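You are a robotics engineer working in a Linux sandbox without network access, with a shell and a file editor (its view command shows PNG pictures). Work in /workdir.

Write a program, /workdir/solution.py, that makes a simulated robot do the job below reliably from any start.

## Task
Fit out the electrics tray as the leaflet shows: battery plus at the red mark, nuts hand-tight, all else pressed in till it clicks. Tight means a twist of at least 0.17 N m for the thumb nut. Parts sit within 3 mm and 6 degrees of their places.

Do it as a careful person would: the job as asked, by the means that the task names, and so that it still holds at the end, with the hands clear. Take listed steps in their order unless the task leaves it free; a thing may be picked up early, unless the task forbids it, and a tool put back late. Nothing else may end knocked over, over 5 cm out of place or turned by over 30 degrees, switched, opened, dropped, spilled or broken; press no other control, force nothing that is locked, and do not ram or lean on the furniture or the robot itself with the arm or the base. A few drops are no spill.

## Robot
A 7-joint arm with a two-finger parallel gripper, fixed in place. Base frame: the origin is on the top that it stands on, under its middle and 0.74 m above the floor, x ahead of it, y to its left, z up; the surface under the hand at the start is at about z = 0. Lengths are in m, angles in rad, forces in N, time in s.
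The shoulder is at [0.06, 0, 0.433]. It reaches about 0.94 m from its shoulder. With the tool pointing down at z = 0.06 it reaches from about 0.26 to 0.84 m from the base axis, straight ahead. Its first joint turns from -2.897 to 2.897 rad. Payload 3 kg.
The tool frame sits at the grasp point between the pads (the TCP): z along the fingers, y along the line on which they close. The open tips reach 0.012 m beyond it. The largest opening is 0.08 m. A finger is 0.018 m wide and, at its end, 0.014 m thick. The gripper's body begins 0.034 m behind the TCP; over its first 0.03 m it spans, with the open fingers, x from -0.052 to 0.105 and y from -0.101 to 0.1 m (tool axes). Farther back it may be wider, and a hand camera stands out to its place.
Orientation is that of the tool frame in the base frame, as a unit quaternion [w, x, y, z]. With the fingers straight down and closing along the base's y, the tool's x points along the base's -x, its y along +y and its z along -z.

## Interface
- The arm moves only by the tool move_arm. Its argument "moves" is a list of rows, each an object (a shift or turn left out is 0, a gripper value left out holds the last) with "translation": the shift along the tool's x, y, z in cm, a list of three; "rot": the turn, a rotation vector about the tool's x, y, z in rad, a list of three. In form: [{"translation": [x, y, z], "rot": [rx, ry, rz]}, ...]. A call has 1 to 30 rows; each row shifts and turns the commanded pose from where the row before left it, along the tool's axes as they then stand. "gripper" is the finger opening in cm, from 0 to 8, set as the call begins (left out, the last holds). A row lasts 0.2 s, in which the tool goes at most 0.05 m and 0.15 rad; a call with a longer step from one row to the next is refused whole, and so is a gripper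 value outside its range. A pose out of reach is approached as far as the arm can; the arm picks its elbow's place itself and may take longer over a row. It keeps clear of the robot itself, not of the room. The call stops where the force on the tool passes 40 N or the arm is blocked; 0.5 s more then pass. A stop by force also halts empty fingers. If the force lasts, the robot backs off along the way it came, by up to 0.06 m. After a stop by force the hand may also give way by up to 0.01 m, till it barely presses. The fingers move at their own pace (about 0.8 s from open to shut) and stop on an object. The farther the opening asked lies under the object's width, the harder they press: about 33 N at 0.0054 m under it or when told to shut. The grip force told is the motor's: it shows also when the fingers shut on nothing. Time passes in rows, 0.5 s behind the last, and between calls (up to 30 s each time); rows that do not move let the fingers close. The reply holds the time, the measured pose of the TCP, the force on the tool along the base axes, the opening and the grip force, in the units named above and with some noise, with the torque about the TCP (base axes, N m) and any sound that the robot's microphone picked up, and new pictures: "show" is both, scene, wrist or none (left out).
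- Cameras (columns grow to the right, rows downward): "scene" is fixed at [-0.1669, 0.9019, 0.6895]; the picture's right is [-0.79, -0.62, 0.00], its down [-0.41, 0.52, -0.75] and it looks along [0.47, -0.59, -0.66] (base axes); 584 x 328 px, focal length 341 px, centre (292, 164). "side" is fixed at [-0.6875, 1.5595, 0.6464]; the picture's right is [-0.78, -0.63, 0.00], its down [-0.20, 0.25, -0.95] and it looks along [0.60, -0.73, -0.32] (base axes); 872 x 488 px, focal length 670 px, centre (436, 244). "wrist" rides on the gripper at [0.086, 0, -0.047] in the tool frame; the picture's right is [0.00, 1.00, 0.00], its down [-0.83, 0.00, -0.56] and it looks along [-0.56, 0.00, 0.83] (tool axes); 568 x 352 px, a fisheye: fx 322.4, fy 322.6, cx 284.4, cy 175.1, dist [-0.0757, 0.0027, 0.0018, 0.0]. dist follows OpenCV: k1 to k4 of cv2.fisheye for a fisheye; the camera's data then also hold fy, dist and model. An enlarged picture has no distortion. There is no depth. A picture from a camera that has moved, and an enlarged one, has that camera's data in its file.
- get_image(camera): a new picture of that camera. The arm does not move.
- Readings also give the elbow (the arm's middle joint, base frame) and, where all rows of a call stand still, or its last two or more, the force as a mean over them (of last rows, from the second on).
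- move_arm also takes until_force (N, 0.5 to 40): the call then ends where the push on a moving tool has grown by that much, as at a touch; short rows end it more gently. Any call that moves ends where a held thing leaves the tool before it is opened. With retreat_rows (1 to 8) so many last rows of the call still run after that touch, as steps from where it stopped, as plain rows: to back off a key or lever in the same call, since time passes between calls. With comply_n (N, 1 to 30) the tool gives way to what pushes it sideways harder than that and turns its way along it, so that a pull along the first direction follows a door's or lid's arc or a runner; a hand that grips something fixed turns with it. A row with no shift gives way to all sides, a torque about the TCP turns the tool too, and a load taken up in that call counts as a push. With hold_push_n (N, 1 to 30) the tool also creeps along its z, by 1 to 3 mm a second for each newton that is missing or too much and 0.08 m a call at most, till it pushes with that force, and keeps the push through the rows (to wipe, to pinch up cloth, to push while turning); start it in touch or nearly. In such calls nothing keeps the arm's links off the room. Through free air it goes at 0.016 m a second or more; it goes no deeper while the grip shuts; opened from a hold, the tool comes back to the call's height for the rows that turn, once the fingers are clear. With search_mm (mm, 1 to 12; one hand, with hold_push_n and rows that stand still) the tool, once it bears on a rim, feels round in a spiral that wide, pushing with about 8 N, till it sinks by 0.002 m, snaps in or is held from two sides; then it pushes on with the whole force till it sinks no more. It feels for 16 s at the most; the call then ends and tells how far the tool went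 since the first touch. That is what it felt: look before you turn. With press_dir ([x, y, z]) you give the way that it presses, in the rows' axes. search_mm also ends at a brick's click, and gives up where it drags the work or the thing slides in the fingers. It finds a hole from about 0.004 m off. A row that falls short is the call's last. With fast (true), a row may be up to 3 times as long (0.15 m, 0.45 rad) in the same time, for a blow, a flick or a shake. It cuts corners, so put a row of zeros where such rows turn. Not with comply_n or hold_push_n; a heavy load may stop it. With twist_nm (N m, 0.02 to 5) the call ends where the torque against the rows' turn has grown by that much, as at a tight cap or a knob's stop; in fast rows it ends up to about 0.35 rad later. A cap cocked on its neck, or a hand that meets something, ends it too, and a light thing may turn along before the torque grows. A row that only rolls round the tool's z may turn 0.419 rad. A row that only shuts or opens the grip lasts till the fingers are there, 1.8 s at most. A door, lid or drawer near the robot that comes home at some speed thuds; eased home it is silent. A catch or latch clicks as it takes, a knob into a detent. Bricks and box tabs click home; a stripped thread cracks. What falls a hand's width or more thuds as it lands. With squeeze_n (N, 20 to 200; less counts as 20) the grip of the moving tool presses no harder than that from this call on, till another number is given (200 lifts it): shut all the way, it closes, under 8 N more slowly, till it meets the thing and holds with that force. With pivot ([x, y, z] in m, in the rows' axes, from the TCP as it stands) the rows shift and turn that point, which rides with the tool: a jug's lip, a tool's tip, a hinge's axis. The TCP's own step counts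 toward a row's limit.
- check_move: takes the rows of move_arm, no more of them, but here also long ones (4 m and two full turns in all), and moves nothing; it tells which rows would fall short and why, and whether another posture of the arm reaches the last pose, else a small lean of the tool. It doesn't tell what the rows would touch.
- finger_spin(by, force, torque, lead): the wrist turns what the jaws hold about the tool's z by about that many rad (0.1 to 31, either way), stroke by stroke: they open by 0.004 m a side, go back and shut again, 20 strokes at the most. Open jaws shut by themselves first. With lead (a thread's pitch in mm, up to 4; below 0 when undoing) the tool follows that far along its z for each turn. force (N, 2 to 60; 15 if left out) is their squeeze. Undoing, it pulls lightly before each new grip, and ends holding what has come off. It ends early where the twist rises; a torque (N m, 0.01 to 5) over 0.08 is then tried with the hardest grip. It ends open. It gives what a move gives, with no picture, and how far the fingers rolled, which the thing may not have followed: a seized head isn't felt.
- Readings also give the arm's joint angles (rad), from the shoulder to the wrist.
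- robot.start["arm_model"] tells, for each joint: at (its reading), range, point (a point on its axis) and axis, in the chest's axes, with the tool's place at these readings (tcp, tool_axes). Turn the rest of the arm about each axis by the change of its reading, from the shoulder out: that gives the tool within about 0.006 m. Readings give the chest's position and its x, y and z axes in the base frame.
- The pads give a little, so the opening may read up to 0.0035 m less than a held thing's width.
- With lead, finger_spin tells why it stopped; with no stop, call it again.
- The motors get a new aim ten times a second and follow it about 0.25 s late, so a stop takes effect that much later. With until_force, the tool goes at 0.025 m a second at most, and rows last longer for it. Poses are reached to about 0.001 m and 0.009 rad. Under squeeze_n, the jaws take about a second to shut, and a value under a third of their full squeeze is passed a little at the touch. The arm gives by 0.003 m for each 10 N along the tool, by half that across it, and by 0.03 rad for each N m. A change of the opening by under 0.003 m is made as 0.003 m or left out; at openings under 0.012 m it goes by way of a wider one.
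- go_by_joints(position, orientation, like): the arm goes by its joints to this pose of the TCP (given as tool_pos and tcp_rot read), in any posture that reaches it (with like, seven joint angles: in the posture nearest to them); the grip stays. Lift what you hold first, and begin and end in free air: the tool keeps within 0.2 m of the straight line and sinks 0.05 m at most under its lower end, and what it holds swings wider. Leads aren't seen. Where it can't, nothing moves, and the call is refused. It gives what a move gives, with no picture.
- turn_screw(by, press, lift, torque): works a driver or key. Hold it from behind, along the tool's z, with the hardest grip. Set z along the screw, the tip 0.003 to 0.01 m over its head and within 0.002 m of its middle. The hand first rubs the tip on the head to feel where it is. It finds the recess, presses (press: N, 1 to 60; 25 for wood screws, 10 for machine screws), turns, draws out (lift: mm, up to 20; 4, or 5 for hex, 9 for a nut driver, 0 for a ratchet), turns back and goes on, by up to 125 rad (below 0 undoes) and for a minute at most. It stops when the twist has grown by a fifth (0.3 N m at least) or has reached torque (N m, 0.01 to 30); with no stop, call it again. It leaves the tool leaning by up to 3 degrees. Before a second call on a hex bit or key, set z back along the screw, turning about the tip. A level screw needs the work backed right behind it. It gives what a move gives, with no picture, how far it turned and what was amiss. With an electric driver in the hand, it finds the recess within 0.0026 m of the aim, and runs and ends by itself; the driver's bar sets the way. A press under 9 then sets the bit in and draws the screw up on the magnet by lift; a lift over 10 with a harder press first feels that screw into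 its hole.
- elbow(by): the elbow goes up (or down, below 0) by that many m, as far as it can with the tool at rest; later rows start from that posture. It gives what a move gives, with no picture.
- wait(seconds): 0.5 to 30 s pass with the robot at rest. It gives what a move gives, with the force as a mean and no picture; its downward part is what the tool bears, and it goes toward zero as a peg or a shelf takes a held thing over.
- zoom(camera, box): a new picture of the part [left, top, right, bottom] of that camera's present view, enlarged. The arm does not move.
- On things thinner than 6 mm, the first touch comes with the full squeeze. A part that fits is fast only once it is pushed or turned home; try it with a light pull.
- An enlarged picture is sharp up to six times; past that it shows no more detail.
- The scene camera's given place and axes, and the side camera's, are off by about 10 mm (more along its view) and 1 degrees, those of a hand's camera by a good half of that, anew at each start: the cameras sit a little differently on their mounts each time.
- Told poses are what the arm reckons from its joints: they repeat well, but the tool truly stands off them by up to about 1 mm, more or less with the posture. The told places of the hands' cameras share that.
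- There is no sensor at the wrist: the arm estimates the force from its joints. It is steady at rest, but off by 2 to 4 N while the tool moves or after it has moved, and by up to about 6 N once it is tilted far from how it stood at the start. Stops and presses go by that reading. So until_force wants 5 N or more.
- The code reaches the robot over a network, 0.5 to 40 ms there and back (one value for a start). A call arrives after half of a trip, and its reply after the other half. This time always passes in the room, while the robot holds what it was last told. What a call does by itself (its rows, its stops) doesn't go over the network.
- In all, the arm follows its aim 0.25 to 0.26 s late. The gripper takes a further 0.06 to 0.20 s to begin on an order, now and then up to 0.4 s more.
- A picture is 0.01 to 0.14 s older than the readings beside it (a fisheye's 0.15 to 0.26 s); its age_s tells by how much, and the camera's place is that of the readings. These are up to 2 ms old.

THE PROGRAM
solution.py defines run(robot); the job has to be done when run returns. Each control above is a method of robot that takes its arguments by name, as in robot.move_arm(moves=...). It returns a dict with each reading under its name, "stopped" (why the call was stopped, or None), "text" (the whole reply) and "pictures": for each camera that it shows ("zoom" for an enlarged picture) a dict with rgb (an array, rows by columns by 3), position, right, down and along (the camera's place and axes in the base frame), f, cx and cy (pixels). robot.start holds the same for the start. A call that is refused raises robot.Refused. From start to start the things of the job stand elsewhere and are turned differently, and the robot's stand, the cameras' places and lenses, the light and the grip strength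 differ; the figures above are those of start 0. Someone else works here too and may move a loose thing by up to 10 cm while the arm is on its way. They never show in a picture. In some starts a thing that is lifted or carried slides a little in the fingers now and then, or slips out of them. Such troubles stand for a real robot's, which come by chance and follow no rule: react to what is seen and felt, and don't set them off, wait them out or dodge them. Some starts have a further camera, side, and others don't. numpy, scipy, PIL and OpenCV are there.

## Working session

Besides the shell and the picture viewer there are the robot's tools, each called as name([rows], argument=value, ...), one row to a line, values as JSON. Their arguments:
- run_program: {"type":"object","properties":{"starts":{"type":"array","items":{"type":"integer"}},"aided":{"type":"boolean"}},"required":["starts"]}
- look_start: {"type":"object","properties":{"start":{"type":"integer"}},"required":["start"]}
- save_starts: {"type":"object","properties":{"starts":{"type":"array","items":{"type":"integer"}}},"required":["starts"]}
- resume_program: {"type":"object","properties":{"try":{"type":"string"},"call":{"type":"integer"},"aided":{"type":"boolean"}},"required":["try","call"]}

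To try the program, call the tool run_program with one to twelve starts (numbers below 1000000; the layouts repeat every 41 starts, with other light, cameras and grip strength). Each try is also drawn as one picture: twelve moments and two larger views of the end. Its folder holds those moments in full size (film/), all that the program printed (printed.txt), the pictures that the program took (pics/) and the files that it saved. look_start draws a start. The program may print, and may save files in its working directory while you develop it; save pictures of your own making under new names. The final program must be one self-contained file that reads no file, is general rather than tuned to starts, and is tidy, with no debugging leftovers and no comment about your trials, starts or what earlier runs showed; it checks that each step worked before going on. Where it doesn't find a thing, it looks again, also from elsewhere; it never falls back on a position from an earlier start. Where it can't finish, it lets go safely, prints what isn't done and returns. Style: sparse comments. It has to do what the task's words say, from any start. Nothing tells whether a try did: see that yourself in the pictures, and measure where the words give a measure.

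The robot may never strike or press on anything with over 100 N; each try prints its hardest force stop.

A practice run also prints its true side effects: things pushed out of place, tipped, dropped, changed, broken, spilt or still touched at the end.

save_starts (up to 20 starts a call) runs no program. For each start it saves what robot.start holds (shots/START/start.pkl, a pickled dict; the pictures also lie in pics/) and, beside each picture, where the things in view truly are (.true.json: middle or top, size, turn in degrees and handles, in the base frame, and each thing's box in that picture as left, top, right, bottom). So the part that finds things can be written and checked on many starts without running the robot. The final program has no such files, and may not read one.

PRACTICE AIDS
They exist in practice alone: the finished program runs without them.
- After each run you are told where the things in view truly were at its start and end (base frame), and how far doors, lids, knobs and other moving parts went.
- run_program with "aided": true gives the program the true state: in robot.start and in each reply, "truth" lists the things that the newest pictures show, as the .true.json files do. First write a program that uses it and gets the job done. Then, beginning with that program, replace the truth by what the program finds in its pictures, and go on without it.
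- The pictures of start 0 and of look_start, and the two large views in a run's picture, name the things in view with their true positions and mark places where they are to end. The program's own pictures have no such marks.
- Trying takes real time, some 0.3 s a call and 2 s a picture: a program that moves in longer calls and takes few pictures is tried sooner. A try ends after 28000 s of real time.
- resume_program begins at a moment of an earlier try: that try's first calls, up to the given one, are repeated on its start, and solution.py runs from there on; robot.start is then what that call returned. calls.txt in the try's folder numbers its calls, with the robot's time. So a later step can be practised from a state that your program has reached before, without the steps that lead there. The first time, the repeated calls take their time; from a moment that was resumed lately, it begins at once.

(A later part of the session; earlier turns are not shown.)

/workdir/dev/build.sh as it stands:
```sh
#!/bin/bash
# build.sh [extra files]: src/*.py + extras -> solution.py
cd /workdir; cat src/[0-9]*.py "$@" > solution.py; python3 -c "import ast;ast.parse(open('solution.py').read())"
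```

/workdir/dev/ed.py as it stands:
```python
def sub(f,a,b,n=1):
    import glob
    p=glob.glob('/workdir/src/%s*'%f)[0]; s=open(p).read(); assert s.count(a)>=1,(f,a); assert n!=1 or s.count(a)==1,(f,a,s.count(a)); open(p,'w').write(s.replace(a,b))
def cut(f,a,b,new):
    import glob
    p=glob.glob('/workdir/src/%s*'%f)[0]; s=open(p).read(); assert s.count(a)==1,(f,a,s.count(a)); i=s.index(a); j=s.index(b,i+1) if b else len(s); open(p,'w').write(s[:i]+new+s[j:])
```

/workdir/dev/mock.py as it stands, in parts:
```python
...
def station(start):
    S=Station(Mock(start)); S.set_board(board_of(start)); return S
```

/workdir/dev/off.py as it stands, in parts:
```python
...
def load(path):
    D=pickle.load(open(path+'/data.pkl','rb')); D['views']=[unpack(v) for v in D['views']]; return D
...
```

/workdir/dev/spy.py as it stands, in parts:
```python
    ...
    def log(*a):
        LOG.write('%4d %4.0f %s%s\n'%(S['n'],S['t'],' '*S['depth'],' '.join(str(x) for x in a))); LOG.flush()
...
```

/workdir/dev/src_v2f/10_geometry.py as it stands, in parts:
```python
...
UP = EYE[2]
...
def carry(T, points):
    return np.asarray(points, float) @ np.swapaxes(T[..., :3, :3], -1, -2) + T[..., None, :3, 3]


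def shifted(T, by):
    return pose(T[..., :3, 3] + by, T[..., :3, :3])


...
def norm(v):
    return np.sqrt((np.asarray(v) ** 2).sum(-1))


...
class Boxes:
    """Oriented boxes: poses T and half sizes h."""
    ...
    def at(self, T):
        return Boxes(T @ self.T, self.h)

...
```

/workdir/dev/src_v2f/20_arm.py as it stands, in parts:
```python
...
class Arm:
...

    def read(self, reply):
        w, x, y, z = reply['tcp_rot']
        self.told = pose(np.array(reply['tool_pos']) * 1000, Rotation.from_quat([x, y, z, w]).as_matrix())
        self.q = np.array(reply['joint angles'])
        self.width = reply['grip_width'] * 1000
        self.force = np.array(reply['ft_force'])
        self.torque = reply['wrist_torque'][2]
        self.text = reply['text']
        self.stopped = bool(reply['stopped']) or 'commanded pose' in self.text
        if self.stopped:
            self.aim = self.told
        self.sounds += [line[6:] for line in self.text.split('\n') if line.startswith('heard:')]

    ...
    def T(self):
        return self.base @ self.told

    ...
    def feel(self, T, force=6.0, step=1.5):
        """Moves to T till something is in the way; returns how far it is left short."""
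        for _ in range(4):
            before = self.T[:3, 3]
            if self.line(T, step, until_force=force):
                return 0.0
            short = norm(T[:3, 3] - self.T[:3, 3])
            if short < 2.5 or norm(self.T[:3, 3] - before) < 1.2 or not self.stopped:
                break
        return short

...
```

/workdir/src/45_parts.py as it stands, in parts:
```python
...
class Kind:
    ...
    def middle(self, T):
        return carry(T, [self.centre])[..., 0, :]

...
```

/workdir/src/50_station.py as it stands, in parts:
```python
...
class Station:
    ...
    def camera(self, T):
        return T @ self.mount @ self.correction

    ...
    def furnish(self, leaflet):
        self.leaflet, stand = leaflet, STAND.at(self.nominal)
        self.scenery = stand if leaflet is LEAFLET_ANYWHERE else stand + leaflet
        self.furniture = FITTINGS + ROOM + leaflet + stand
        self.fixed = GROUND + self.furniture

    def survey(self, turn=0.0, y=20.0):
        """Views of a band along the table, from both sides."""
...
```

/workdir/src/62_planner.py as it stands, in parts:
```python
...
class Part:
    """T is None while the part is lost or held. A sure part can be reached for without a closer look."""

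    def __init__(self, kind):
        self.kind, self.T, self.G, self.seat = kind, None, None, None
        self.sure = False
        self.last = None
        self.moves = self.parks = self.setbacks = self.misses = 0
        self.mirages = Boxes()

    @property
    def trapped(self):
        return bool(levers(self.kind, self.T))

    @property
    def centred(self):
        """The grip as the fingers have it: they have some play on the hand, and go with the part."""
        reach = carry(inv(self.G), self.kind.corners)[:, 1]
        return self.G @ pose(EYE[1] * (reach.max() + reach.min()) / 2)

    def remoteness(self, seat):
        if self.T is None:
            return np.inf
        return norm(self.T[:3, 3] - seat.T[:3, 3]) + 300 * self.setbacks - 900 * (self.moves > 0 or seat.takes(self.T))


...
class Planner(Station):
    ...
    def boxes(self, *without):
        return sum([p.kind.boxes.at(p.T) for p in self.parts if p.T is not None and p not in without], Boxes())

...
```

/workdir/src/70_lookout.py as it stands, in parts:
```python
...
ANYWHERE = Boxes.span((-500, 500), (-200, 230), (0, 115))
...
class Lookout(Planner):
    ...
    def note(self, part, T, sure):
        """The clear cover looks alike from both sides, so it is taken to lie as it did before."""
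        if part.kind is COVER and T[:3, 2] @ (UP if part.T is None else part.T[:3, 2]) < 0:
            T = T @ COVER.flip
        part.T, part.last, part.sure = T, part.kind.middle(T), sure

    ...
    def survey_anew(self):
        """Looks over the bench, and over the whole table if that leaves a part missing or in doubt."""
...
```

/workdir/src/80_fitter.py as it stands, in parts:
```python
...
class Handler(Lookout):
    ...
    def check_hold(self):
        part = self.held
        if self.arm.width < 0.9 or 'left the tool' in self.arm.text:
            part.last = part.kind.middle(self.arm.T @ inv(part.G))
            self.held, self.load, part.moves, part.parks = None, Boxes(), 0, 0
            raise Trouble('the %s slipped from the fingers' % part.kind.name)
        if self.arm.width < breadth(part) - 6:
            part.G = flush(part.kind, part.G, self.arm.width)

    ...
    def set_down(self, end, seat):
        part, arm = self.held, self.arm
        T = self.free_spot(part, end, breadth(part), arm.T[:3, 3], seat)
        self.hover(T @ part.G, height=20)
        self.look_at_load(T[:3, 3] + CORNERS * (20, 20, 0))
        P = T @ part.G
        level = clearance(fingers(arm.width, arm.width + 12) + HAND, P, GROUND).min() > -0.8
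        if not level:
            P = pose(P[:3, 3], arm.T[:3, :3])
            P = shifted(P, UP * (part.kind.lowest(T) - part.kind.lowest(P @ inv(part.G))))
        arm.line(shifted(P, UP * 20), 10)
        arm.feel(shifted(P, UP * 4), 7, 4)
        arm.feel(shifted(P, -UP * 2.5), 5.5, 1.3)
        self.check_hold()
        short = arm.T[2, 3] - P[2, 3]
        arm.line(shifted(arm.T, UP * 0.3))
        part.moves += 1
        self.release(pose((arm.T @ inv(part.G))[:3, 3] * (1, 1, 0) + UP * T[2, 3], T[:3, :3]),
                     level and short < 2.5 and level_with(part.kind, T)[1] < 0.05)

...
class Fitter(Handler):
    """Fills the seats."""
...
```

resume_program(try="047_start124", call=468, aided=true)

```text
start 124: the program ran to its end; ended at 941 s after 216 calls; force stops 1, the hardest at 40 N; side effects: none; picture: runs/048_start124/film.png
truly, at the start (base frame, m): scooter battery middle [0.345, 0.645, 0.056], turned -90.0 degrees; hold-down bar middle [0.247, 0.642, 0.015], turned 93.0 degrees; five amp fuse middle [0.243, 0.184, 0.012], turned 170.0 degrees; ten amp fuse middle [0.241, 0.0, 0.003], turned -112.0 degrees; fifteen amp fuse middle [0.361, 0.126, 0.012], turned -49.0 degrees; ten amp fuse middle [0.257, 0.158, 0.012], turned 118.0 degrees; twenty amp fuse middle [0.225, 0.169, 0.018], turned -90.0 degrees; thirty amp fuse middle [0.252, 0.052, 0.012], turned -179.0 degrees; thumb nut middle [0.202, 0.707, 0.017], turned -172.0 degrees; thumb nut middle [0.171, 0.563, 0.017], turned -34.0 degrees; terminal cap middle [0.18, 0.652, 0.017], turned -79.0 degrees; terminal cap middle [0.35, 0.732, 0.017], turned -86.0 degrees; square relay middle [0.361, 0.259, 0.021], turned 26.0 degrees; square relay middle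 [0.285, 0.125, 0.028], turned -90.0 degrees; ignition unit middle [0.35, 0.175, 0.036], turned -90.0 degrees; finned regulator middle [0.362, -0.015, 0.021], turned 0.0 degrees
truly, at the end (base frame, m): scooter battery middle [0.345, 0.645, 0.056], turned -90.0 degrees; hold-down bar middle [0.247, 0.642, 0.015], turned 93.0 degrees; five amp fuse middle [0.187, 0.488, 0.034], turned 90.0 degrees; ten amp fuse middle [0.187, 0.468, 0.034], turned 91.0 degrees; fifteen amp fuse middle [0.187, 0.448, 0.034], turned 90.0 degrees; ten amp fuse middle [0.187, 0.428, 0.034], turned 90.0 degrees; twenty amp fuse middle [0.187, 0.408, 0.034], turned -90.0 degrees; thirty amp fuse middle [0.187, 0.388, 0.034], turned -90.0 degrees; thumb nut middle [0.202, 0.707, 0.017], turned -172.0 degrees; thumb nut middle [0.171, 0.563, 0.017], turned -34.0 degrees; terminal cap middle [0.18, 0.652, 0.017], turned -79.0 degrees; terminal cap middle [0.35, 0.732, 0.017], turned -86.0 degrees; square relay middle [0.361, 0.259, 0.021], turned 26.0 degrees; square relay middle [0.285, 0.125, 0.028], turned -90.0 degrees; ignition unit middle [0.075, 0.481, 0.027], turned -135.0 degrees; finned regulator middle [0.362, -0.015, 0.021], turned 0.0 degrees
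Setback: the 10 A fuse slipped from the fingers
Not done: fuse cover, relay, relay, flasher, regulator, ignition unit, battery, bar, thumb nut, thumb nut, red cap, black cap, the nuts are not tight
robot 941 s, real 372 s, cpu 19 s, calls 684, rss 273
```

```bash
cd /workdir; grep -n "seek\|hunt\|limit\|ignition\|locate" runs/048_start124/log.txt | cut -c1-180 | head -30; grep -n "ignition\|limit" runs/047_start124/log.txt | cut -c1-180 | head
```

```text
2: 468    0 hunt <10 A fuse None>
3: 508  711  seek 10 A fuse Find([441.5  70.5   2.9] z[-0.99, 0.11, 0.0] 0.90 R)  1s
15: 528  746  . move [-241.3 -141.6   14.9] F [0.8 2.  0.9] w0.0 ['stopped in row 4: the force on the tool passed its limit at 40 N (the readings are from after the stop)']
19: 530  748 hunt <10 A fuse None>
22: 543  758  seek 10 A fuse Find([-232.  -154.7    3.4] z[-0.31, 0.95, -0.0] 0.97 R)  0s
38: 574  796  locate <10 A fuse [-98.  -48.   34.5]> _ = Find([-97.6 -48.1  33.8] z[0.43, -0.0, 0.9] 0.91 R) ERR[ 0.4 -0.1 -0.2] tilt 25/26 
86: 654  902  locate <5 A fuse [-98.  -48.   34.5]> _ = Find([-97.5 -48.1  33.9] z[0.43, -0.0, 0.9] 0.91 R) ERR[ 0.5 -0.1 -0.1] tilt 25/26 
4:  59   60 seek ignition unit Find([205.  114.9  35.9] z[-0.0, -0.0, 1.0] 0.79 R)  1s
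162: 291  418  next_step <ignition unit [205.  114.9  35.9]> None 1 = Plan(3.8 ignition unit P=[205.  114.9  50.9]/y-180,t0 floor w22 ) 
163: 291  418 next_step <15 A fuse [253.5 125.5  11.3]> [15 A fuse -68] = Plan(6.8 ignition unit P=[205.  114.9  50.9]/y-180,t0 floor w22 ) 
164: 291  418 pick Plan(6.8 ignition unit P=[205.  114.9  50.9]/y-180,t0 floor w22 )
166: 296  427  sighted ignition unit True Find([205.1 114.8  35.9] z[0.0, -0.0, 1.0] 0.97 R) ERR[ 0.1 -0.2 -0.1] tilt 0/0  moved 0.4
170: 302  437  free_spot <ignition unit None> [0. 0. 0.]/y0,t180 22.00 [205.4 114.8  86.4] None = [-100. -160.    0.]/y-45,t180 
247: 425  610  . move [407.7  30.   19.6] F [ 0.9 -0.1 -0.5] w0.0 ['stopped in row 15: the force on the tool passed its limit at 40 N (the readings are from after the stop)']
454: 760 1104  . move [-49.7 -87.1  37.4] F [ 0.3  0.2 -0.6] w0.0 ['stopped in row 9: the force on the tool passed its limit at 40 N (the readings are from after the stop)']
560: 924 1378  . move [-49.4 -87.3  37.1] F [ 0.3 -0.5 -2. ] w0.0 ['stopped in row 8: the force on the tool passed its limit at 40 N (the readings are from after the stop)']
```

```bash
cd /workdir; sed -n 1,30p runs/048_start124/log.txt | cut -c1-200; grep -n "seek" runs/047_start124/log.txt | cut -c1-150 | tail -22
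```

```text
 468    0 ###### [10 A fuse -88] rss 102
 468    0 hunt <10 A fuse None>
 508  711  seek 10 A fuse Find([441.5  70.5   2.9] z[-0.99, 0.11, 0.0] 0.90 R)  1s
 508  711 next_step <10 A fuse [441.5  70.5   2.9]> [10 A fuse -88] = Plan(6.3 10 A fuse P=[438.   70.9  15. ]/y-186,t-15 floor w19 ) 
 508  711 pick Plan(6.3 10 A fuse P=[438.   70.9  15. ]/y-186,t-15 floor w19 )
 515  724  view 6 (568, 568) drift [-0.1 -0.3  0.4] tool [437.6  70.5  55.9]/y-186,t-15
 515  724  sighted 10 A fuse True Find([441.9  70.7   2.9] z[-0.99, 0.11, 0.0] 0.93 R) ERR[-0.1 -0.3 -0.1] tilt 89/90  moved 0.6
 518  729  descend [438.5  71.1  15. ]/y-186,t-15 [0. 0. 1.] 5.30 = -0.10 
 521  733 = True 
 521  733 set_down [13.   0.   2.5]/y0,t90 [10 A fuse -88]
 521  733  free_spot <10 A fuse None> [13.   0.   2.5]/y0,t90 19.00 [438.4  71.2  49.2] [10 A fuse -88] = [-235.  -152.     2.5]/y-67,t90 
 525  742  view 7 (568, 568) drift [0.  0.2 0.4] tool [-239.5 -140.1   34.4]/y-247,t-15
 525  742  in_hand 1.62 shift [-0.4 -0.8  0.1] turn [-0.1  0.4 -0.3] w17.7 ERR[ 0.4 -0.5  0.4] tilt 90/90
 527  744  . move [-240.6 -141.1   18.3] F [0.4 0.7 0.2] w0.0 ['stopped in row 4: the held thing left the tool']
 528  746  . move [-241.3 -141.6   14.9] F [0.8 2.  0.9] w0.0 ['stopped in row 4: the force on the tool passed its limit at 40 N (the readings are from after the stop)']
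 529  747  . move [-240.8 -141.8   14.9] F [0.6 1.3 0.4] w0.0 ['stopped in row 3: UF']
 529  747 !set_down Trouble the 10 A fuse slipped from the fingers
 529  747 recover 
 530  748 hunt <10 A fuse None>
 537  752  view 8 (929, 1102) drift [-0.1  0.4  0.5] tool [-214.  -203.5  237.2]/y-247,t-5
 543  758  view 9 (911, 1109) drift [-0.1  0.5  0.6] tool [-199.5  -87.8  237.6]/y-127,t-5
 543  758  seek 10 A fuse Find([-232.  -154.7    3.4] z[-0.31, 0.95, -0.0] 0.97 R)  0s
 543  758 next_step <10 A fuse [-232.  -154.7    3.4]> [10 A fuse -88] = Plan(4.2 10 A fuse P=[-234.7 -146.5   15.9]/y-71,t-20 Slot-98^5 w19 ) 
 543  758 pick Plan(4.2 10 A fuse P=[-234.7 -146.5   15.9]/y-71,t-20 Slot-98^5 w19 )
 547  763  view 10 (568, 568) drift [-0.  -0.2  0.2] tool [-235.  -147.4   55.9]/y-71,t-19
 547  763  sighted 10 A fuse True Find([-232.1 -154.2    3.4] z[-0.31, 0.95, -0.0] 0.69 R) ERR[-0.1  0.8  0.4] tilt 90/90  moved 0.6
 553  770  descend [-234.8 -146.    15.9]/y-72,t-20 [0. 0. 1.] 5.30 = -0.22 
 556  774 = True 
 556  774 park [-99.4 -48.   29.8]/y-180,t168 [10 A fuse -98]
 560  779  view 11 (568, 568) drift [-0.4  0.1 -0.4] tool [-108.3  -47.6   66.6]/y-179,t58
2:  59   60 seek battery Find([-265.2  109.9   56.1] z[0.0, -0.0, 1.0] 0.82 R)  3s
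3:  59   60 seek fuse cover Find([374.4 -51.3  18.7] z[0.11, 0.0, 0.99] 0.86 free)  1s
4:  59   60 seek ignition unit Find([205.  114.9  35.9] z[-0.0, -0.0, 1.0] 0.79 R)  1s
5:  59   60 seek flasher Find([320.1  49.9  30.1] z[-0.0, 0.0, 1.0] 0.83 R)  1s
6:  59   60 seek regulator Find([395.4 126.7  20.7] z[1.0, -0.01, -0.0] 0.79 R)  10s
7:  59   60 seek relay Find([121.2 126.5  20.5] z[0.9, 0.44, 0.0] 0.79 R)  5s
8:  59   60 seek relay Find([254.6  50.   27.9] z[-0.0, 0.0, 1.0] 0.74 R)  4s
9:  59   60 seek bar Find([-262.2   12.    15. ] z[0.0, 0.0, 1.0] 0.92 R)  1s
10:  59   60 seek thumb nut Find([-326.9  -32.8   17. ] z[-0.0, -0.0, 1.0] 0.91 R)  1s
11:  59   60 seek thumb nut Find([-183.1  -64.    15.6] z[-0.0, -0.0, 1.0] 0.77 R)  3s
12:  59   60 seek red cap Find([-272.2  -55.    17.1] z[0.0, 0.0, 1.0] 0.80 R)  2s
13:  59   60 seek black cap Find([-351.9  115.    16.5] z[0.0, -0.0, 1.0] 0.87 R)  1s
14:  59   60 seek 30 A fuse Find([328.4  16.9  11.5] z[-0.06, 1.0, -0.0] 0.92 R)  1s
15:  59   60 seek 15 A fuse Find([253.5 125.5  11.3] z[-0.72, -0.69, -0.0] 0.90 R)  1s
16:  59   60 seek 10 A fuse Find([221.9  22.1  11.3] z[0.91, 0.42, -0.0] 0.86 R)  1s
17:  59   60 seek 10 A fuse Find([379.9   5.7   2.6] z[-1.0, -0.03, -0.0] 0.86 R)  1s
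18:  59   60 seek 20 A fuse Find([210.8 -10.2  19.5] z[-0.0, -0.0, 1.0] 0.72 R)  2s
19:  59   60 seek 5 A fuse Find([195.6   8.   11.5] z[0.14, 0.99, -0.0] 0.91 R)  1s
277: 478  680  seek 10 A fuse Find([-46.9 -73.   26.9] z[0.02, -1.0, -0.0] 0.59 R)  5s
```

```bash
cd /workdir/dev; export OMP_NUM_THREADS=1 OPENBLAS_NUM_THREADS=1; cat > e.py <<'E'
from ed import *
sub('20',"norm(self.T[:3, 3] - before) < 1.2 or not self.stopped:","norm(self.T[:3, 3] - before) < 1.2 or not self.stopped or self.lost:")
sub('20','''    def read(self, reply):''','''    @property
    def lost(self):
        return 'left the tool' in self.text

    def read(self, reply):''')
sub('80',"or 'left the tool' in self.arm.text:","or self.arm.lost:")
sub('80','''        arm.feel(shifted(P, UP * 4), 7, 4)
        arm.feel(shifted(P, -UP * 2.5), 5.5, 1.3)
        self.check_hold()
''','''        for height, force, step in ((4, 7, 4), (-2.5, 5.5, 1.3)):
            self.check_hold()
            arm.feel(shifted(P, UP * height), force, step)
        self.check_hold()
''')
E
python3 e.py; cat off.py | head -20; cat > t84.py <<'E'
from dims import *
for st in (0,1,2,3,6,12,17,27,26):
    S=station(st); S.furnish(Boxes(*pickle.load(open('leaf.pkl','rb'))[st])); S.loose=ANYWHERE
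    S.shoot=lambda *a:carry(S.camera(S.arm.T),[[0,0,0]])[0].round()
    for y in(-250.,270.):
        t=time.time(); v=S.survey(0.7,y); print(st,y,len(v),np.array(v).astype(int).tolist(),'%.0fs'%(time.time()-t),flush=True)
E
python3 t84.py
```

```text
# offline helpers: exec the src, unpack views
import pickle, glob, time, sys
import numpy as np, cv2
def load_src():
    code=''.join(open(f).read() for f in sorted(glob.glob('/workdir/src/[0-9]*.py')))
    open('/workdir/dev/_all.py','w').write(code)
load_src()
sys.path.insert(0,'/workdir/dev')
from _all import *
import _all
def unpack(d):
    v=View.__new__(View); v.__dict__.update(d)
    v.rgb=cv2.imdecode(d['rgb'],1); v.valid=cv2.imdecode(d['valid'],0); v.blockers=Boxes(); v.gains=d.get('gains',np.ones(3,np.float32)); return v
def load(path):
    D=pickle.load(open(path+'/data.pkl','rb')); D['views']=[unpack(v) for v in D['views']]; return D
def save(name,rgb): cv2.imwrite('/workdir/viz/'+name+'.png',np.ascontiguousarray(np.clip(rgb,0,255).astype(np.uint8)[...,::-1]))
0 -250.0 6 [[-197, -138, 370], [-483, -333, 370], [-133, -362, 370], [113, -155, 488], [62, -277, 568], [567, -121, 568]] 0s
0 270.0 6 [[-240, 346, 392], [-438, 134, 370], [-133, 158, 370], [90, 346, 392], [197, 158, 370], [420, 346, 392]] 0s
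1 -250.0 6 [[-197, -138, 370], [-434, -307, 392], [-153, -333, 370], [90, -174, 392], [29, -220, 408], [659, -70, 504]] 0s
1 270.0 6 [[-164, 321, 370], [-347, 29, 328], [-133, 158, 370], [90, 346, 392], [197, 158, 370], [420, 346, 392]] 0s
2 -250.0 6 [[-197, -138, 370], [-483, -333, 370], [-153, -333, 370], [90, -174, 392], [124, -424, 568], [536, -76, 568]] 0s
2 270.0 6 [[-157, 287, 370], [-395, 37, 328], [-133, 158, 370], [90, 346, 392], [197, 158, 370], [420, 346, 392]] 0s
3 -250.0 6 [[-197, -138, 370], [-483, -333, 370], [-153, -333, 370], [90, -174, 392], [29, -280, 408], [536, -76, 568]] 0s
3 270.0 6 [[-157, 253, 370], [-347, 29, 328], [-133, 158, 370], [90, 346, 392], [197, 158, 370], [420, 346, 392]] 0s
6 -250.0 6 [[-197, -138, 370], [-483, -333, 370], [-231, -322, 328], [287, -8, 504], [258, -510, 568], [542, -134, 328]] 0s
6 270.0 6 [[-240, 346, 392], [-463, 158, 370], [-133, 158, 370], [90, 346, 392], [197, 158, 370], [420, 346, 392]] 0s
12 -250.0 6 [[-197, -138, 370], [-483, -333, 370], [-185, -406, 328], [140, -132, 602], [43, -492, 504], [561, -55, 408]] 0s
12 270.0 6 [[-240, 346, 392], [-463, 158, 370], [-133, 158, 370], [90, 346, 392], [197, 158, 370], [420, 346, 392]] 0s
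17 -250.0 6 [[-197, -138, 370], [-483, -333, 370], [-133, -362, 370], [90, -174, 392], [124, -424, 568], [536, -76, 568]] 0s
17 270.0 6 [[-164, 321, 370], [-342, 96, 370], [-133, 158, 370], [90, 346, 392], [197, 158, 370], [420, 346, 392]] 0s
27 -250.0 6 [[-197, -138, 370], [-496, -301, 370], [-153, -333, 370], [90, -174, 392], [124, -424, 568], [536, -76, 568]] 0s
27 270.0 6 [[-157, 253, 370], [-395, 37, 328], [-133, 158, 370], [90, 346, 392], [197, 158, 370], [420, 346, 392]] 0s
26 -250.0 6 [[-197, -138, 370], [-483, -333, 370], [-133, -362, 370], [90, -174, 392], [99, -445, 408], [536, -76, 568]] 0s
26 270.0 6 [[-164, 321, 370], [-338, 152, 392], [-133, 158, 370], [90, 346, 392], [197, 158, 370], [420, 346, 392]] 0s
```

```bash
cd /workdir; cat > dev/seg.py <<'E'
LIMIT=3600
def HOOK(S,log):
    prep=Fitter.prepare
    def prepare(self):
        prep(self)
        if int(self.robot.start['pictures']['wrist']['rgb'].sum())%5==0:
            print('WIDE TEST'); log('WIDE TEST')
            p=self.parts[-1]; T=p.T; p.T=None; p.mirages=Boxes(p.kind.boxes.at(T).T,p.kind.boxes.h+6)
            try: self.survey_anew()
            finally: log('wide result',p.T is not None and p.kind.middle(p.T)); p.mirages=Boxes(); self.note(p,T,False)
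    Fitter.prepare=prepare
E
dev/build.sh dev/seg.py dev/spy.py; free -m
```

```text
               total        used        free      shared  buff/cache   available
Mem:            3984         404        3448          13         374        3580
Swap:              0           0           0
```

run_program(starts=[140,141,142,143,144,146,147,148,150], aided=true)

```text
start 140: the program ran to its end; ended at 1914 s after 1191 calls; force stops 0; side effects: none; picture: runs/049_start140/film.png
truly, at the start (base frame, m): scooter battery middle [0.645, -0.345, 0.056], turned 180.0 degrees; hold-down bar middle [0.645, -0.275, 0.022], turned 180.0 degrees; five amp fuse middle [0.098, -0.434, 0.003], turned 175.0 degrees; ten amp fuse middle [0.025, -0.238, 0.012], turned 174.0 degrees; fifteen amp fuse middle [0.01, -0.333, 0.003], turned -43.0 degrees; ten amp fuse middle [0.139, -0.347, 0.012], turned 158.0 degrees; twenty amp fuse middle [0.169, -0.225, 0.018], turned 180.0 degrees; thirty amp fuse middle [0.076, -0.225, 0.018], turned 180.0 degrees; thumb nut middle [0.733, -0.179, 0.017], turned 7.0 degrees; thumb nut middle [0.621, -0.187, 0.017], turned 88.0 degrees; terminal cap middle [0.794, -0.181, 0.008], turned 12.0 degrees; terminal cap middle [0.563, -0.143, 0.017], turned -94.0 degrees; square relay middle [0.191, -0.417, 0.012], turned -107.0 degrees; square relay middle [0.125, -0.285, 0.028], turned 180.0 degrees; ignition unit middle [0.393, -0.433, 0.012], turned -131.0 degrees; finned regulator middle [0.08, -0.35, 0.028], turned 180.0 degrees
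truly, at the end (base frame, m): scooter battery middle [0.425, -0.293, 0.072], turned 180.0 degrees; hold-down bar middle [0.426, -0.302, 0.116], turned 0.0 degrees; five amp fuse middle [0.488, -0.187, 0.034], turned 0.0 degrees; ten amp fuse middle [0.468, -0.187, 0.034], turned 1.0 degrees; fifteen amp fuse middle [0.448, -0.187, 0.034], turned 0.0 degrees; ten amp fuse middle [0.428, -0.187, 0.034], turned 1.0 degrees; twenty amp fuse middle [0.408, -0.187, 0.034], turned 180.0 degrees; thirty amp fuse middle [0.388, -0.187, 0.034], turned -1.0 degrees; thumb nut middle [0.355, -0.302, 0.121], turned 173.0 degrees; thumb nut middle [0.495, -0.302, 0.121], turned -43.0 degrees; terminal cap middle [0.465, -0.284, 0.119], turned -5.0 degrees; terminal cap middle [0.385, -0.284, 0.119], turned 57.0 degrees; square relay middle [0.48, -0.239, 0.045], turned -1.0 degrees; square relay middle [0.415, -0.239, 0.044], turned -179.0 degrees; ignition unit middle [0.285, -0.293, 0.052], turned 179.0 degrees; finned regulator middle [0.285, -0.195, 0.044], turned -180.0 degrees
WIDE TEST
The tray is fitted out.
robot 1914 s, real 2967 s, cpu 242 s, calls 1191, rss 1601

start 141: the program ran to its end; ended at 2059 s after 1258 calls; force stops 0; side effects: none; picture: runs/049_start141/film.png
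truly, at the start (base frame, m): scooter battery middle [0.395, 0.545, 0.056], turned -90.0 degrees; hold-down bar middle [0.325, 0.545, 0.022], turned -90.0 degrees; five amp fuse middle [0.294, 0.087, 0.012], turned -169.0 degrees; ten amp fuse middle [0.283, -0.09, 0.006], turned -141.0 degrees; fifteen amp fuse middle [0.403, -0.063, 0.012], turned 31.0 degrees; ten amp fuse middle [0.364, -0.025, 0.012], turned 23.0 degrees; twenty amp fuse middle [0.306, -0.021, 0.012], turned 11.0 degrees; thirty amp fuse middle [0.313, -0.088, 0.007], turned -75.0 degrees; thumb nut middle [0.238, 0.564, 0.017], turned -90.0 degrees; thumb nut middle [0.286, 0.499, 0.017], turned 65.0 degrees; terminal cap middle [0.271, 0.637, 0.017], turned -12.0 degrees; terminal cap middle [0.212, 0.471, 0.017], turned -122.0 degrees; square relay middle [0.467, 0.234, 0.012], turned -16.0 degrees; square relay middle [0.335, 0.025, 0.028], turned -90.0 degrees; ignition unit middle [0.483, 0.064, 0.012], turned -27.0 degrees; finned regulator middle [0.387, 0.023, 0.028], turned -74.0 degrees
truly, at the end (base frame, m): scooter battery middle [0.344, 0.325, 0.072], turned -90.0 degrees; hold-down bar middle [0.353, 0.324, 0.116], turned 90.0 degrees; five amp fuse middle [0.238, 0.388, 0.034], turned 91.0 degrees; ten amp fuse middle [0.238, 0.368, 0.034], turned 90.0 degrees; fifteen amp fuse middle [0.238, 0.348, 0.034], turned 92.0 degrees; ten amp fuse middle [0.238, 0.328, 0.034], turned 90.0 degrees; twenty amp fuse middle [0.238, 0.308, 0.034], turned 90.0 degrees; thirty amp fuse middle [0.238, 0.288, 0.034], turned 91.0 degrees; thumb nut middle [0.353, 0.255, 0.121], turned 134.0 degrees; thumb nut middle [0.353, 0.395, 0.121], turned 54.0 degrees; terminal cap middle [0.334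, 0.365, 0.119], turned 78.0 degrees; terminal cap middle [0.334, 0.285, 0.119], turned -108.0 degrees; square relay middle [0.289, 0.38, 0.044], turned 89.0 degrees; square relay middle [0.289, 0.315, 0.044], turned 90.0 degrees; ignition unit middle [0.343, 0.185, 0.052], turned -90.0 degrees; finned regulator middle [0.245, 0.185, 0.044], turned -90.0 degrees
Setback: the fingers met something beside the 20 A fuse
The tray is fitted out.
robot 2059 s, real 3076 s, cpu 156 s, calls 1252, rss 1588

start 142: the program ran to its end; ended at 1703 s after 1058 calls; force stops 0; side effects: none; picture: runs/049_start142/film.png
truly, at the start (base frame, m): scooter battery middle [0.665, 0.106, 0.056], turned -135.0 degrees; hold-down bar middle [0.615, 0.155, 0.022], turned -135.0 degrees; five amp fuse middle [0.22, 0.015, 0.003], turned 121.0 degrees; ten amp fuse middle [0.265, -0.124, 0.018], turned -135.0 degrees; fifteen amp fuse middle [0.156, -0.233, 0.018], turned -135.0 degrees; ten amp fuse middle [0.347, -0.338, 0.003], turned 104.0 degrees; twenty amp fuse middle [0.243, -0.146, 0.018], turned -135.0 degrees; thirty amp fuse middle [0.228, -0.241, 0.012], turned 54.0 degrees; thumb nut middle [0.608, 0.226, 0.017], turned -135.0 degrees; thumb nut middle [0.535, 0.129, 0.017], turned 149.0 degrees; terminal cap middle [0.614, 0.354, 0.008], turned -23.0 degrees; terminal cap middle [0.704, 0.184, 0.017], turned 15.0 degrees; square relay middle [0.3, -0.173, 0.028], turned -135.0 degrees; square relay middle [0.276, -0.381, 0.012], turned -60.0 degrees; ignition unit middle [0.336, -0.23, 0.036], turned -135.0 degrees; finned regulator middle [0.269, -0.297, 0.028], turned -135.0 degrees
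truly, at the end (base frame, m): scooter battery middle [0.473, -0.013, 0.072], turned -135.0 degrees; hold-down bar middle [0.479, -0.019, 0.116], turned 45.0 degrees; five amp fuse middle [0.442, 0.107, 0.034], turned 45.0 degrees; ten amp fuse middle [0.4, 0.064, 0.034], turned -134.0 degrees; fifteen amp fuse middle [0.414, 0.078, 0.034], turned 45.0 degrees; ten amp fuse middle [0.428, 0.092, 0.034], turned 45.0 degrees; twenty amp fuse middle [0.386, 0.05, 0.034], turned 45.0 degrees; thirty amp fuse middle [0.372, 0.036, 0.034], turned -134.0 degrees; thumb nut middle [0.43, -0.069, 0.121], turned 42.0 degrees; thumb nut middle [0.528, 0.03, 0.121], turned 94.0 degrees; terminal cap middle [0.495, 0.022, 0.119], turned 145.0 degrees; terminal cap middle [0.438, -0.034, 0.119], turned 46.0 degrees; square relay middle [0.473, 0.064, 0.044], turned 46.0 degrees; square relay middle [0.427, 0.018, 0.044], turned 45.0 degrees; ignition unit middle [0.374, -0.112, 0.052], turned -135.0 degrees; finned regulator middle [0.304, -0.043, 0.044], turned -135.0 degrees
Setback: the arm was stopped on its way
Setback: the 20 A fuse slipped from the fingers
The tray is fitted out.
robot 1703 s, real 2563 s, cpu 124 s, calls 1056, rss 1530

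start 143: the program ran to its end; ended at 2039 s after 1253 calls; force stops 1, the hardest at 40 N; side effects: none; picture: runs/049_start143/film.png
truly, at the start (base frame, m): scooter battery middle [0.389, 0.584, 0.056], turned -79.0 degrees; hold-down bar middle [0.325, 0.545, 0.022], turned -90.0 degrees; five amp fuse middle [0.293, 0.02, 0.012], turned -131.0 degrees; ten amp fuse middle [0.306, 0.069, 0.012], turned 69.0 degrees; fifteen amp fuse middle [0.357, -0.003, 0.012], turned 131.0 degrees; ten amp fuse middle [0.414, -0.072, 0.012], turned 102.0 degrees; twenty amp fuse middle [0.304, 0.107, 0.012], turned -157.0 degrees; thirty amp fuse middle [0.275, -0.024, 0.018], turned -90.0 degrees; thumb nut middle [0.228, 0.634, 0.017], turned 86.0 degrees; thumb nut middle [0.252, 0.46, 0.017], turned -22.0 degrees; terminal cap middle [0.092, 0.598, 0.008], turned 1.0 degrees; terminal cap middle [0.272, 0.523, 0.017], turned 61.0 degrees; square relay middle [0.469, 0.201, 0.012], turned 41.0 degrees; square relay middle [0.364, -0.096, 0.016], turned 134.0 degrees; ignition unit middle [0.476, 0.27, 0.012], turned 95.0 degrees; finned regulator middle [0.374, 0.056, 0.028], turned -65.0 degrees
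truly, at the end (base frame, m): scooter battery middle [0.344, 0.326, 0.072], turned -90.0 degrees; hold-down bar middle [0.353, 0.326, 0.116], turned -90.0 degrees; five amp fuse middle [0.238, 0.388, 0.034], turned -90.0 degrees; ten amp fuse middle [0.238, 0.328, 0.034], turned 90.0 degrees; fifteen amp fuse middle [0.238, 0.348, 0.034], turned 89.0 degrees; ten amp fuse middle [0.238, 0.368, 0.034], turned 91.0 degrees; twenty amp fuse middle [0.238, 0.308, 0.034], turned 90.0 degrees; thirty amp fuse middle [0.238, 0.288, 0.034], turned -90.0 degrees; thumb nut middle [0.353, 0.255, 0.121], turned -54.0 degrees; thumb nut middle [0.353, 0.395, 0.121], turned 58.0 degrees; terminal cap middle [0.335, 0.366, 0.119], turned -131.0 degrees; terminal cap middle [0.335, 0.286, 0.119], turned -84.0 degrees; square relay middle [0.29, 0.38, 0.044], turned -90.0 degrees; square relay middle [0.29, 0.315, 0.044], turned -90.0 degrees; ignition unit middle [0.344, 0.185, 0.052], turned -90.0 degrees; finned regulator middle [0.246, 0.185, 0.044], turned -90.0 degrees
Setback: the fingers met something beside the fuse cover
The tray is fitted out.
robot 2039 s, real 3050 s, cpu 159 s, calls 1250, rss 1388

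start 144: the program ran to its end; ended at 2979 s after 1974 calls; force stops 0; side effects: none; picture: runs/049_start144/film.png
truly, at the start (base frame, m): scooter battery middle [0.395, 0.445, 0.056], turned -90.0 degrees; hold-down bar middle [0.325, 0.445, 0.022], turned -90.0 degrees; five amp fuse middle [0.37, -0.093, 0.012], turned 43.0 degrees; ten amp fuse middle [0.275, 0.0, 0.018], turned -90.0 degrees; fifteen amp fuse middle [0.275, -0.155, 0.018], turned -90.0 degrees; ten amp fuse middle [0.383, -0.054, 0.012], turned 13.0 degrees; twenty amp fuse middle [0.306, -0.184, 0.01], turned -90.0 degrees; thirty amp fuse middle [0.419, -0.065, 0.012], turned 135.0 degrees; thumb nut middle [0.252, 0.471, 0.017], turned 57.0 degrees; thumb nut middle [0.27, 0.405, 0.017], turned -90.0 degrees; terminal cap middle [0.099, 0.465, 0.008], turned 9.0 degrees; terminal cap middle [0.294, 0.513, 0.017], turned -111.0 degrees; square relay middle [0.467, 0.031, 0.012], turned -96.0 degrees; square relay middle [0.292, -0.081, 0.028], turned 147.0 degrees; ignition unit middle [0.466, 0.278, 0.027], turned -77.0 degrees; finned regulator middle [0.406, -0.219, 0.021], turned -98.0 degrees
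truly, at the end (base frame, m): scooter battery middle [0.343, 0.225, 0.072], turned -90.0 degrees; hold-down bar middle [0.352, 0.226, 0.116], turned -91.0 degrees; five amp fuse middle [0.237, 0.288, 0.034], turned -91.0 degrees; ten amp fuse middle [0.237, 0.228, 0.034], turned 89.0 degrees; fifteen amp fuse middle [0.237, 0.248, 0.034], turned 90.0 degrees; ten amp fuse middle [0.237, 0.268, 0.034], turned -91.0 degrees; twenty amp fuse middle [0.237, 0.208, 0.034], turned 90.0 degrees; thirty amp fuse middle [0.237, 0.188, 0.034], turned 89.0 degrees; thumb nut middle [0.352, 0.155, 0.121], turned -82.0 degrees; thumb nut middle [0.352, 0.295, 0.121], turned 175.0 degrees; terminal cap middle [0.099, 0.465, 0.008], turned 9.0 degrees; terminal cap middle [0.294, 0.513, 0.017], turned -111.0 degrees; square relay middle [0.289, 0.28, 0.044], turned 90.0 degrees; square relay middle [0.289, 0.215, 0.044], turned -90.0 degrees; ignition unit middle [0.343, 0.085, 0.052], turned -90.0 degrees; finned regulator middle [0.245, 0.085, 0.044], turned -90.0 degrees
Setback: the arm was stopped on its way
Setback: the fingers met something beside the 15 A fuse
Setback: the 15 A fuse slipped from the fingers
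robot 2979 s, real 4091 s, cpu 217 s, calls 1945, rss 1537

start 146: the program ran to its end; ended at 2422 s after 1531 calls; force stops 0; side effects: none; picture: runs/049_start146/film.png
truly, at the start (base frame, m): scooter battery middle [0.395, 0.645, 0.056], turned -90.0 degrees; hold-down bar middle [0.325, 0.645, 0.022], turned -90.0 degrees; five amp fuse middle [0.275, 0.107, 0.018], turned -90.0 degrees; ten amp fuse middle [0.277, 0.022, 0.012], turned -78.0 degrees; fifteen amp fuse middle [0.372, 0.018, 0.012], turned -88.0 degrees; ten amp fuse middle [0.459, 0.071, 0.003], turned -166.0 degrees; twenty amp fuse middle [0.302, 0.206, 0.012], turned 149.0 degrees; thirty amp fuse middle [0.324, 0.027, 0.012], turned -36.0 degrees; thumb nut middle [0.27, 0.69, 0.017], turned -90.0 degrees; thumb nut middle [0.288, 0.608, 0.017], turned 158.0 degrees; terminal cap middle [0.144, 0.704, 0.008], turned -51.0 degrees; terminal cap middle [0.161, 0.6, 0.008], turned 89.0 degrees; square relay middle [0.467, 0.219, 0.012], turned 18.0 degrees; square relay middle [0.373, 0.14, 0.021], turned -8.0 degrees; ignition unit middle [0.477, 0.342, 0.012], turned -1.0 degrees; finned regulator middle [0.4, 0.08, 0.028], turned -90.0 degrees
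truly, at the end (base frame, m): scooter battery middle [0.344, 0.426, 0.072], turned -90.0 degrees; hold-down bar middle [0.352, 0.425, 0.116], turned -90.0 degrees; five amp fuse middle [0.238, 0.488, 0.034], turned 90.0 degrees; ten amp fuse middle [0.238, 0.428, 0.034], turned 90.0 degrees; fifteen amp fuse middle [0.238, 0.448, 0.034], turned -90.0 degrees; ten amp fuse middle [0.238, 0.468, 0.034], turned 90.0 degrees; twenty amp fuse middle [0.238, 0.408, 0.034], turned -90.0 degrees; thirty amp fuse middle [0.238, 0.388, 0.034], turned 91.0 degrees; thumb nut middle [0.353, 0.355, 0.121], turned -83.0 degrees; thumb nut middle [0.353, 0.495, 0.121], turned 126.0 degrees; terminal cap middle [0.334, 0.466, 0.119], turned 165.0 degrees; terminal cap middle [0.335, 0.386, 0.119], turned -44.0 degrees; square relay middle [0.29, 0.48, 0.044], turned -90.0 degrees; square relay middle [0.29, 0.415, 0.044], turned -90.0 degrees; ignition unit middle [0.343, 0.285, 0.052], turned 89.0 degrees; finned regulator middle [0.245, 0.285, 0.044], turned 90.0 degrees
Setback: the arm was stopped on its way
The tray is fitted out.
robot 2422 s, real 3562 s, cpu 203 s, calls 1530, rss 1571

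start 147: the program ran to its end; ended at 2514 s after 1632 calls; force stops 0; side effects: none; picture: runs/049_start147/film.png
truly, at the start (base frame, m): scooter battery middle [0.395, 0.645, 0.056], turned -90.0 degrees; hold-down bar middle [0.325, 0.645, 0.022], turned -90.0 degrees; five amp fuse middle [0.275, 0.107, 0.018], turned -90.0 degrees; ten amp fuse middle [0.302, 0.193, 0.012], turned 68.0 degrees; fifteen amp fuse middle [0.372, 0.123, 0.012], turned -158.0 degrees; ten amp fuse middle [0.275, 0.138, 0.018], turned -90.0 degrees; twenty amp fuse middle [0.256, 0.185, 0.012], turned -125.0 degrees; thirty amp fuse middle [0.302, 0.009, 0.006], turned -91.0 degrees; thumb nut middle [0.279, 0.669, 0.017], turned -118.0 degrees; thumb nut middle [0.283, 0.569, 0.017], turned 70.0 degrees; terminal cap middle [0.147, 0.774, 0.008], turned -61.0 degrees; terminal cap middle [0.181, 0.565, 0.017], turned 44.0 degrees; square relay middle [0.475, 0.212, 0.012], turned 171.0 degrees; square relay middle [0.335, 0.125, 0.028], turned -90.0 degrees; ignition unit middle [0.4, 0.175, 0.036], turned -90.0 degrees; finned regulator middle [0.4, 0.08, 0.028], turned -90.0 degrees
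truly, at the end (base frame, m): scooter battery middle [0.344, 0.426, 0.072], turned -90.0 degrees; hold-down bar middle [0.352, 0.425, 0.116], turned 90.0 degrees; five amp fuse middle [0.237, 0.488, 0.034], turned -90.0 degrees; ten amp fuse middle [0.237, 0.428, 0.034], turned -89.0 degrees; fifteen amp fuse middle [0.237, 0.448, 0.034], turned -91.0 degrees; ten amp fuse middle [0.237, 0.468, 0.034], turned 89.0 degrees; twenty amp fuse middle [0.237, 0.408, 0.034], turned -89.0 degrees; thirty amp fuse middle [0.237, 0.388, 0.034], turned -89.0 degrees; thumb nut middle [0.352, 0.355, 0.121], turned -140.0 degrees; thumb nut middle [0.352, 0.495, 0.121], turned -136.0 degrees; terminal cap middle [0.147, 0.774, 0.008], turned -61.0 degrees; terminal cap middle [0.181, 0.565, 0.017], turned 44.0 degrees; square relay middle [0.289, 0.415, 0.044], turned 89.0 degrees; square relay middle [0.289, 0.48, 0.044], turned 90.0 degrees; ignition unit middle [0.343, 0.285, 0.052], turned -90.0 degrees; finned regulator middle [0.245, 0.285, 0.044], turned 90.0 degrees
Setback: the arm was stopped on its way
Setback: the 30 A fuse slipped from the fingers
Setback: the fingers missed the 5 A fuse
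Setback: the 5 A fuse slipped from the fingers
Setback: the relay slipped from the fingers
robot 2514 s, real 3737 s, cpu 307 s, calls 1631, rss 1555

start 148: the program ran to its end; ended at 1687 s after 1028 calls; force stops 0; side effects: none; picture: runs/049_start148/film.png
truly, at the start (base frame, m): scooter battery middle [0.395, 0.445, 0.056], turned -90.0 degrees; hold-down bar middle [0.325, 0.445, 0.022], turned -90.0 degrees; five amp fuse middle [0.415, -0.211, 0.003], turned -110.0 degrees; ten amp fuse middle [0.347, -0.181, 0.012], turned -90.0 degrees; fifteen amp fuse middle [0.275, -0.155, 0.018], turned -90.0 degrees; ten amp fuse middle [0.275, -0.062, 0.018], turned -90.0 degrees; twenty amp fuse middle [0.275, -0.031, 0.018], turned -90.0 degrees; thirty amp fuse middle [0.302, -0.18, 0.012], turned -77.0 degrees; thumb nut middle [0.27, 0.49, 0.017], turned -90.0 degrees; thumb nut middle [0.289, 0.38, 0.017], turned -106.0 degrees; terminal cap middle [0.151, 0.58, 0.008], turned -4.0 degrees; terminal cap middle [0.231, 0.371, 0.017], turned 115.0 degrees; square relay middle [0.471, 0.097, 0.012], turned -152.0 degrees; square relay middle [0.335, -0.075, 0.028], turned -90.0 degrees; ignition unit middle [0.4, -0.025, 0.036], turned -90.0 degrees; finned regulator middle [0.4, -0.12, 0.028], turned -90.0 degrees
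truly, at the end (base frame, m): scooter battery middle [0.344, 0.225, 0.072], turned -90.0 degrees; hold-down bar middle [0.353, 0.225, 0.116], turned 90.0 degrees; five amp fuse middle [0.238, 0.288, 0.034], turned -89.0 degrees; ten amp fuse middle [0.238, 0.268, 0.034], turned -90.0 degrees; fifteen amp fuse middle [0.238, 0.248, 0.034], turned 91.0 degrees; ten amp fuse middle [0.238, 0.228, 0.034], turned 90.0 degrees; twenty amp fuse middle [0.238, 0.208, 0.034], turned -90.0 degrees; thirty amp fuse middle [0.238, 0.188, 0.035], turned 89.0 degrees; thumb nut middle [0.353, 0.155, 0.121], turned 118.0 degrees; thumb nut middle [0.353, 0.295, 0.121], turned -170.0 degrees; terminal cap middle [0.335, 0.265, 0.119], turned -13.0 degrees; terminal cap middle [0.334, 0.185, 0.119], turned -51.0 degrees; square relay middle [0.29, 0.28, 0.044], turned 90.0 degrees; square relay middle [0.29, 0.215, 0.044], turned 90.0 degrees; ignition unit middle [0.343, 0.085, 0.052], turned 90.0 degrees; finned regulator middle [0.245, 0.085, 0.044], turned -90.0 degrees
Setback: the fingers missed the 10 A fuse
The tray is fitted out.
robot 1687 s, real 2461 s, cpu 109 s, calls 1023, rss 1521

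start 150: the program ran to its end; ended at 1630 s after 1007 calls; force stops 0; side effects: none; picture: runs/049_start150/film.png
truly, at the start (base frame, m): scooter battery middle [0.67, -0.357, 0.056], turned 116.0 degrees; hold-down bar middle [0.559, -0.262, 0.015], turned 94.0 degrees; five amp fuse middle [0.107, -0.275, 0.018], turned -180.0 degrees; ten amp fuse middle [0.2, -0.275, 0.018], turned -180.0 degrees; fifteen amp fuse middle [0.085, -0.32, 0.012], turned 25.0 degrees; ten amp fuse middle [0.138, -0.275, 0.018], turned -180.0 degrees; twenty amp fuse middle [0.041, -0.42, 0.012], turned 57.0 degrees; thirty amp fuse middle [0.076, -0.275, 0.018], turned -180.0 degrees; thumb nut middle [0.691, -0.234, 0.017], turned 1.0 degrees; thumb nut middle [0.607, -0.257, 0.017], turned 17.0 degrees; terminal cap middle [0.736, -0.143, 0.008], turned -48.0 degrees; terminal cap middle [0.749, -0.381, 0.008], turned 117.0 degrees; square relay middle [0.372, -0.475, 0.012], turned 79.0 degrees; square relay middle [0.125, -0.335, 0.028], turned -180.0 degrees; ignition unit middle [0.3, -0.472, 0.012], turned 90.0 degrees; finned regulator middle [0.119, -0.407, 0.028], turned 151.0 degrees
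truly, at the end (base frame, m): scooter battery middle [0.425, -0.344, 0.072], turned 180.0 degrees; hold-down bar middle [0.425, -0.353, 0.116], turned 180.0 degrees; five amp fuse middle [0.488, -0.238, 0.034], turned 180.0 degrees; ten amp fuse middle [0.428, -0.237, 0.034], turned 1.0 degrees; fifteen amp fuse middle [0.448, -0.238, 0.034], turned -179.0 degrees; ten amp fuse middle [0.468, -0.238, 0.034], turned 0.0 degrees; twenty amp fuse middle [0.408, -0.237, 0.034], turned 179.0 degrees; thirty amp fuse middle [0.388, -0.237, 0.034], turned 180.0 degrees; thumb nut middle [0.355, -0.352, 0.121], turned -64.0 degrees; thumb nut middle [0.495, -0.353, 0.121], turned -58.0 degrees; terminal cap middle [0.465, -0.334, 0.119], turned -94.0 degrees; terminal cap middle [0.385, -0.334, 0.119], turned -95.0 degrees; square relay middle [0.48, -0.289, 0.044], turned 180.0 degrees; square relay middle [0.415, -0.29, 0.044], turned -1.0 degrees; ignition unit middle [0.285, -0.343, 0.052], turned 1.0 degrees; finned regulator middle [0.285, -0.245, 0.044], turned 180.0 degrees
Setback: the fingers met something beside the 20 A fuse
The tray is fitted out.
robot 1630 s, real 2321 s, cpu 124 s, calls 1007, rss 1536
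```

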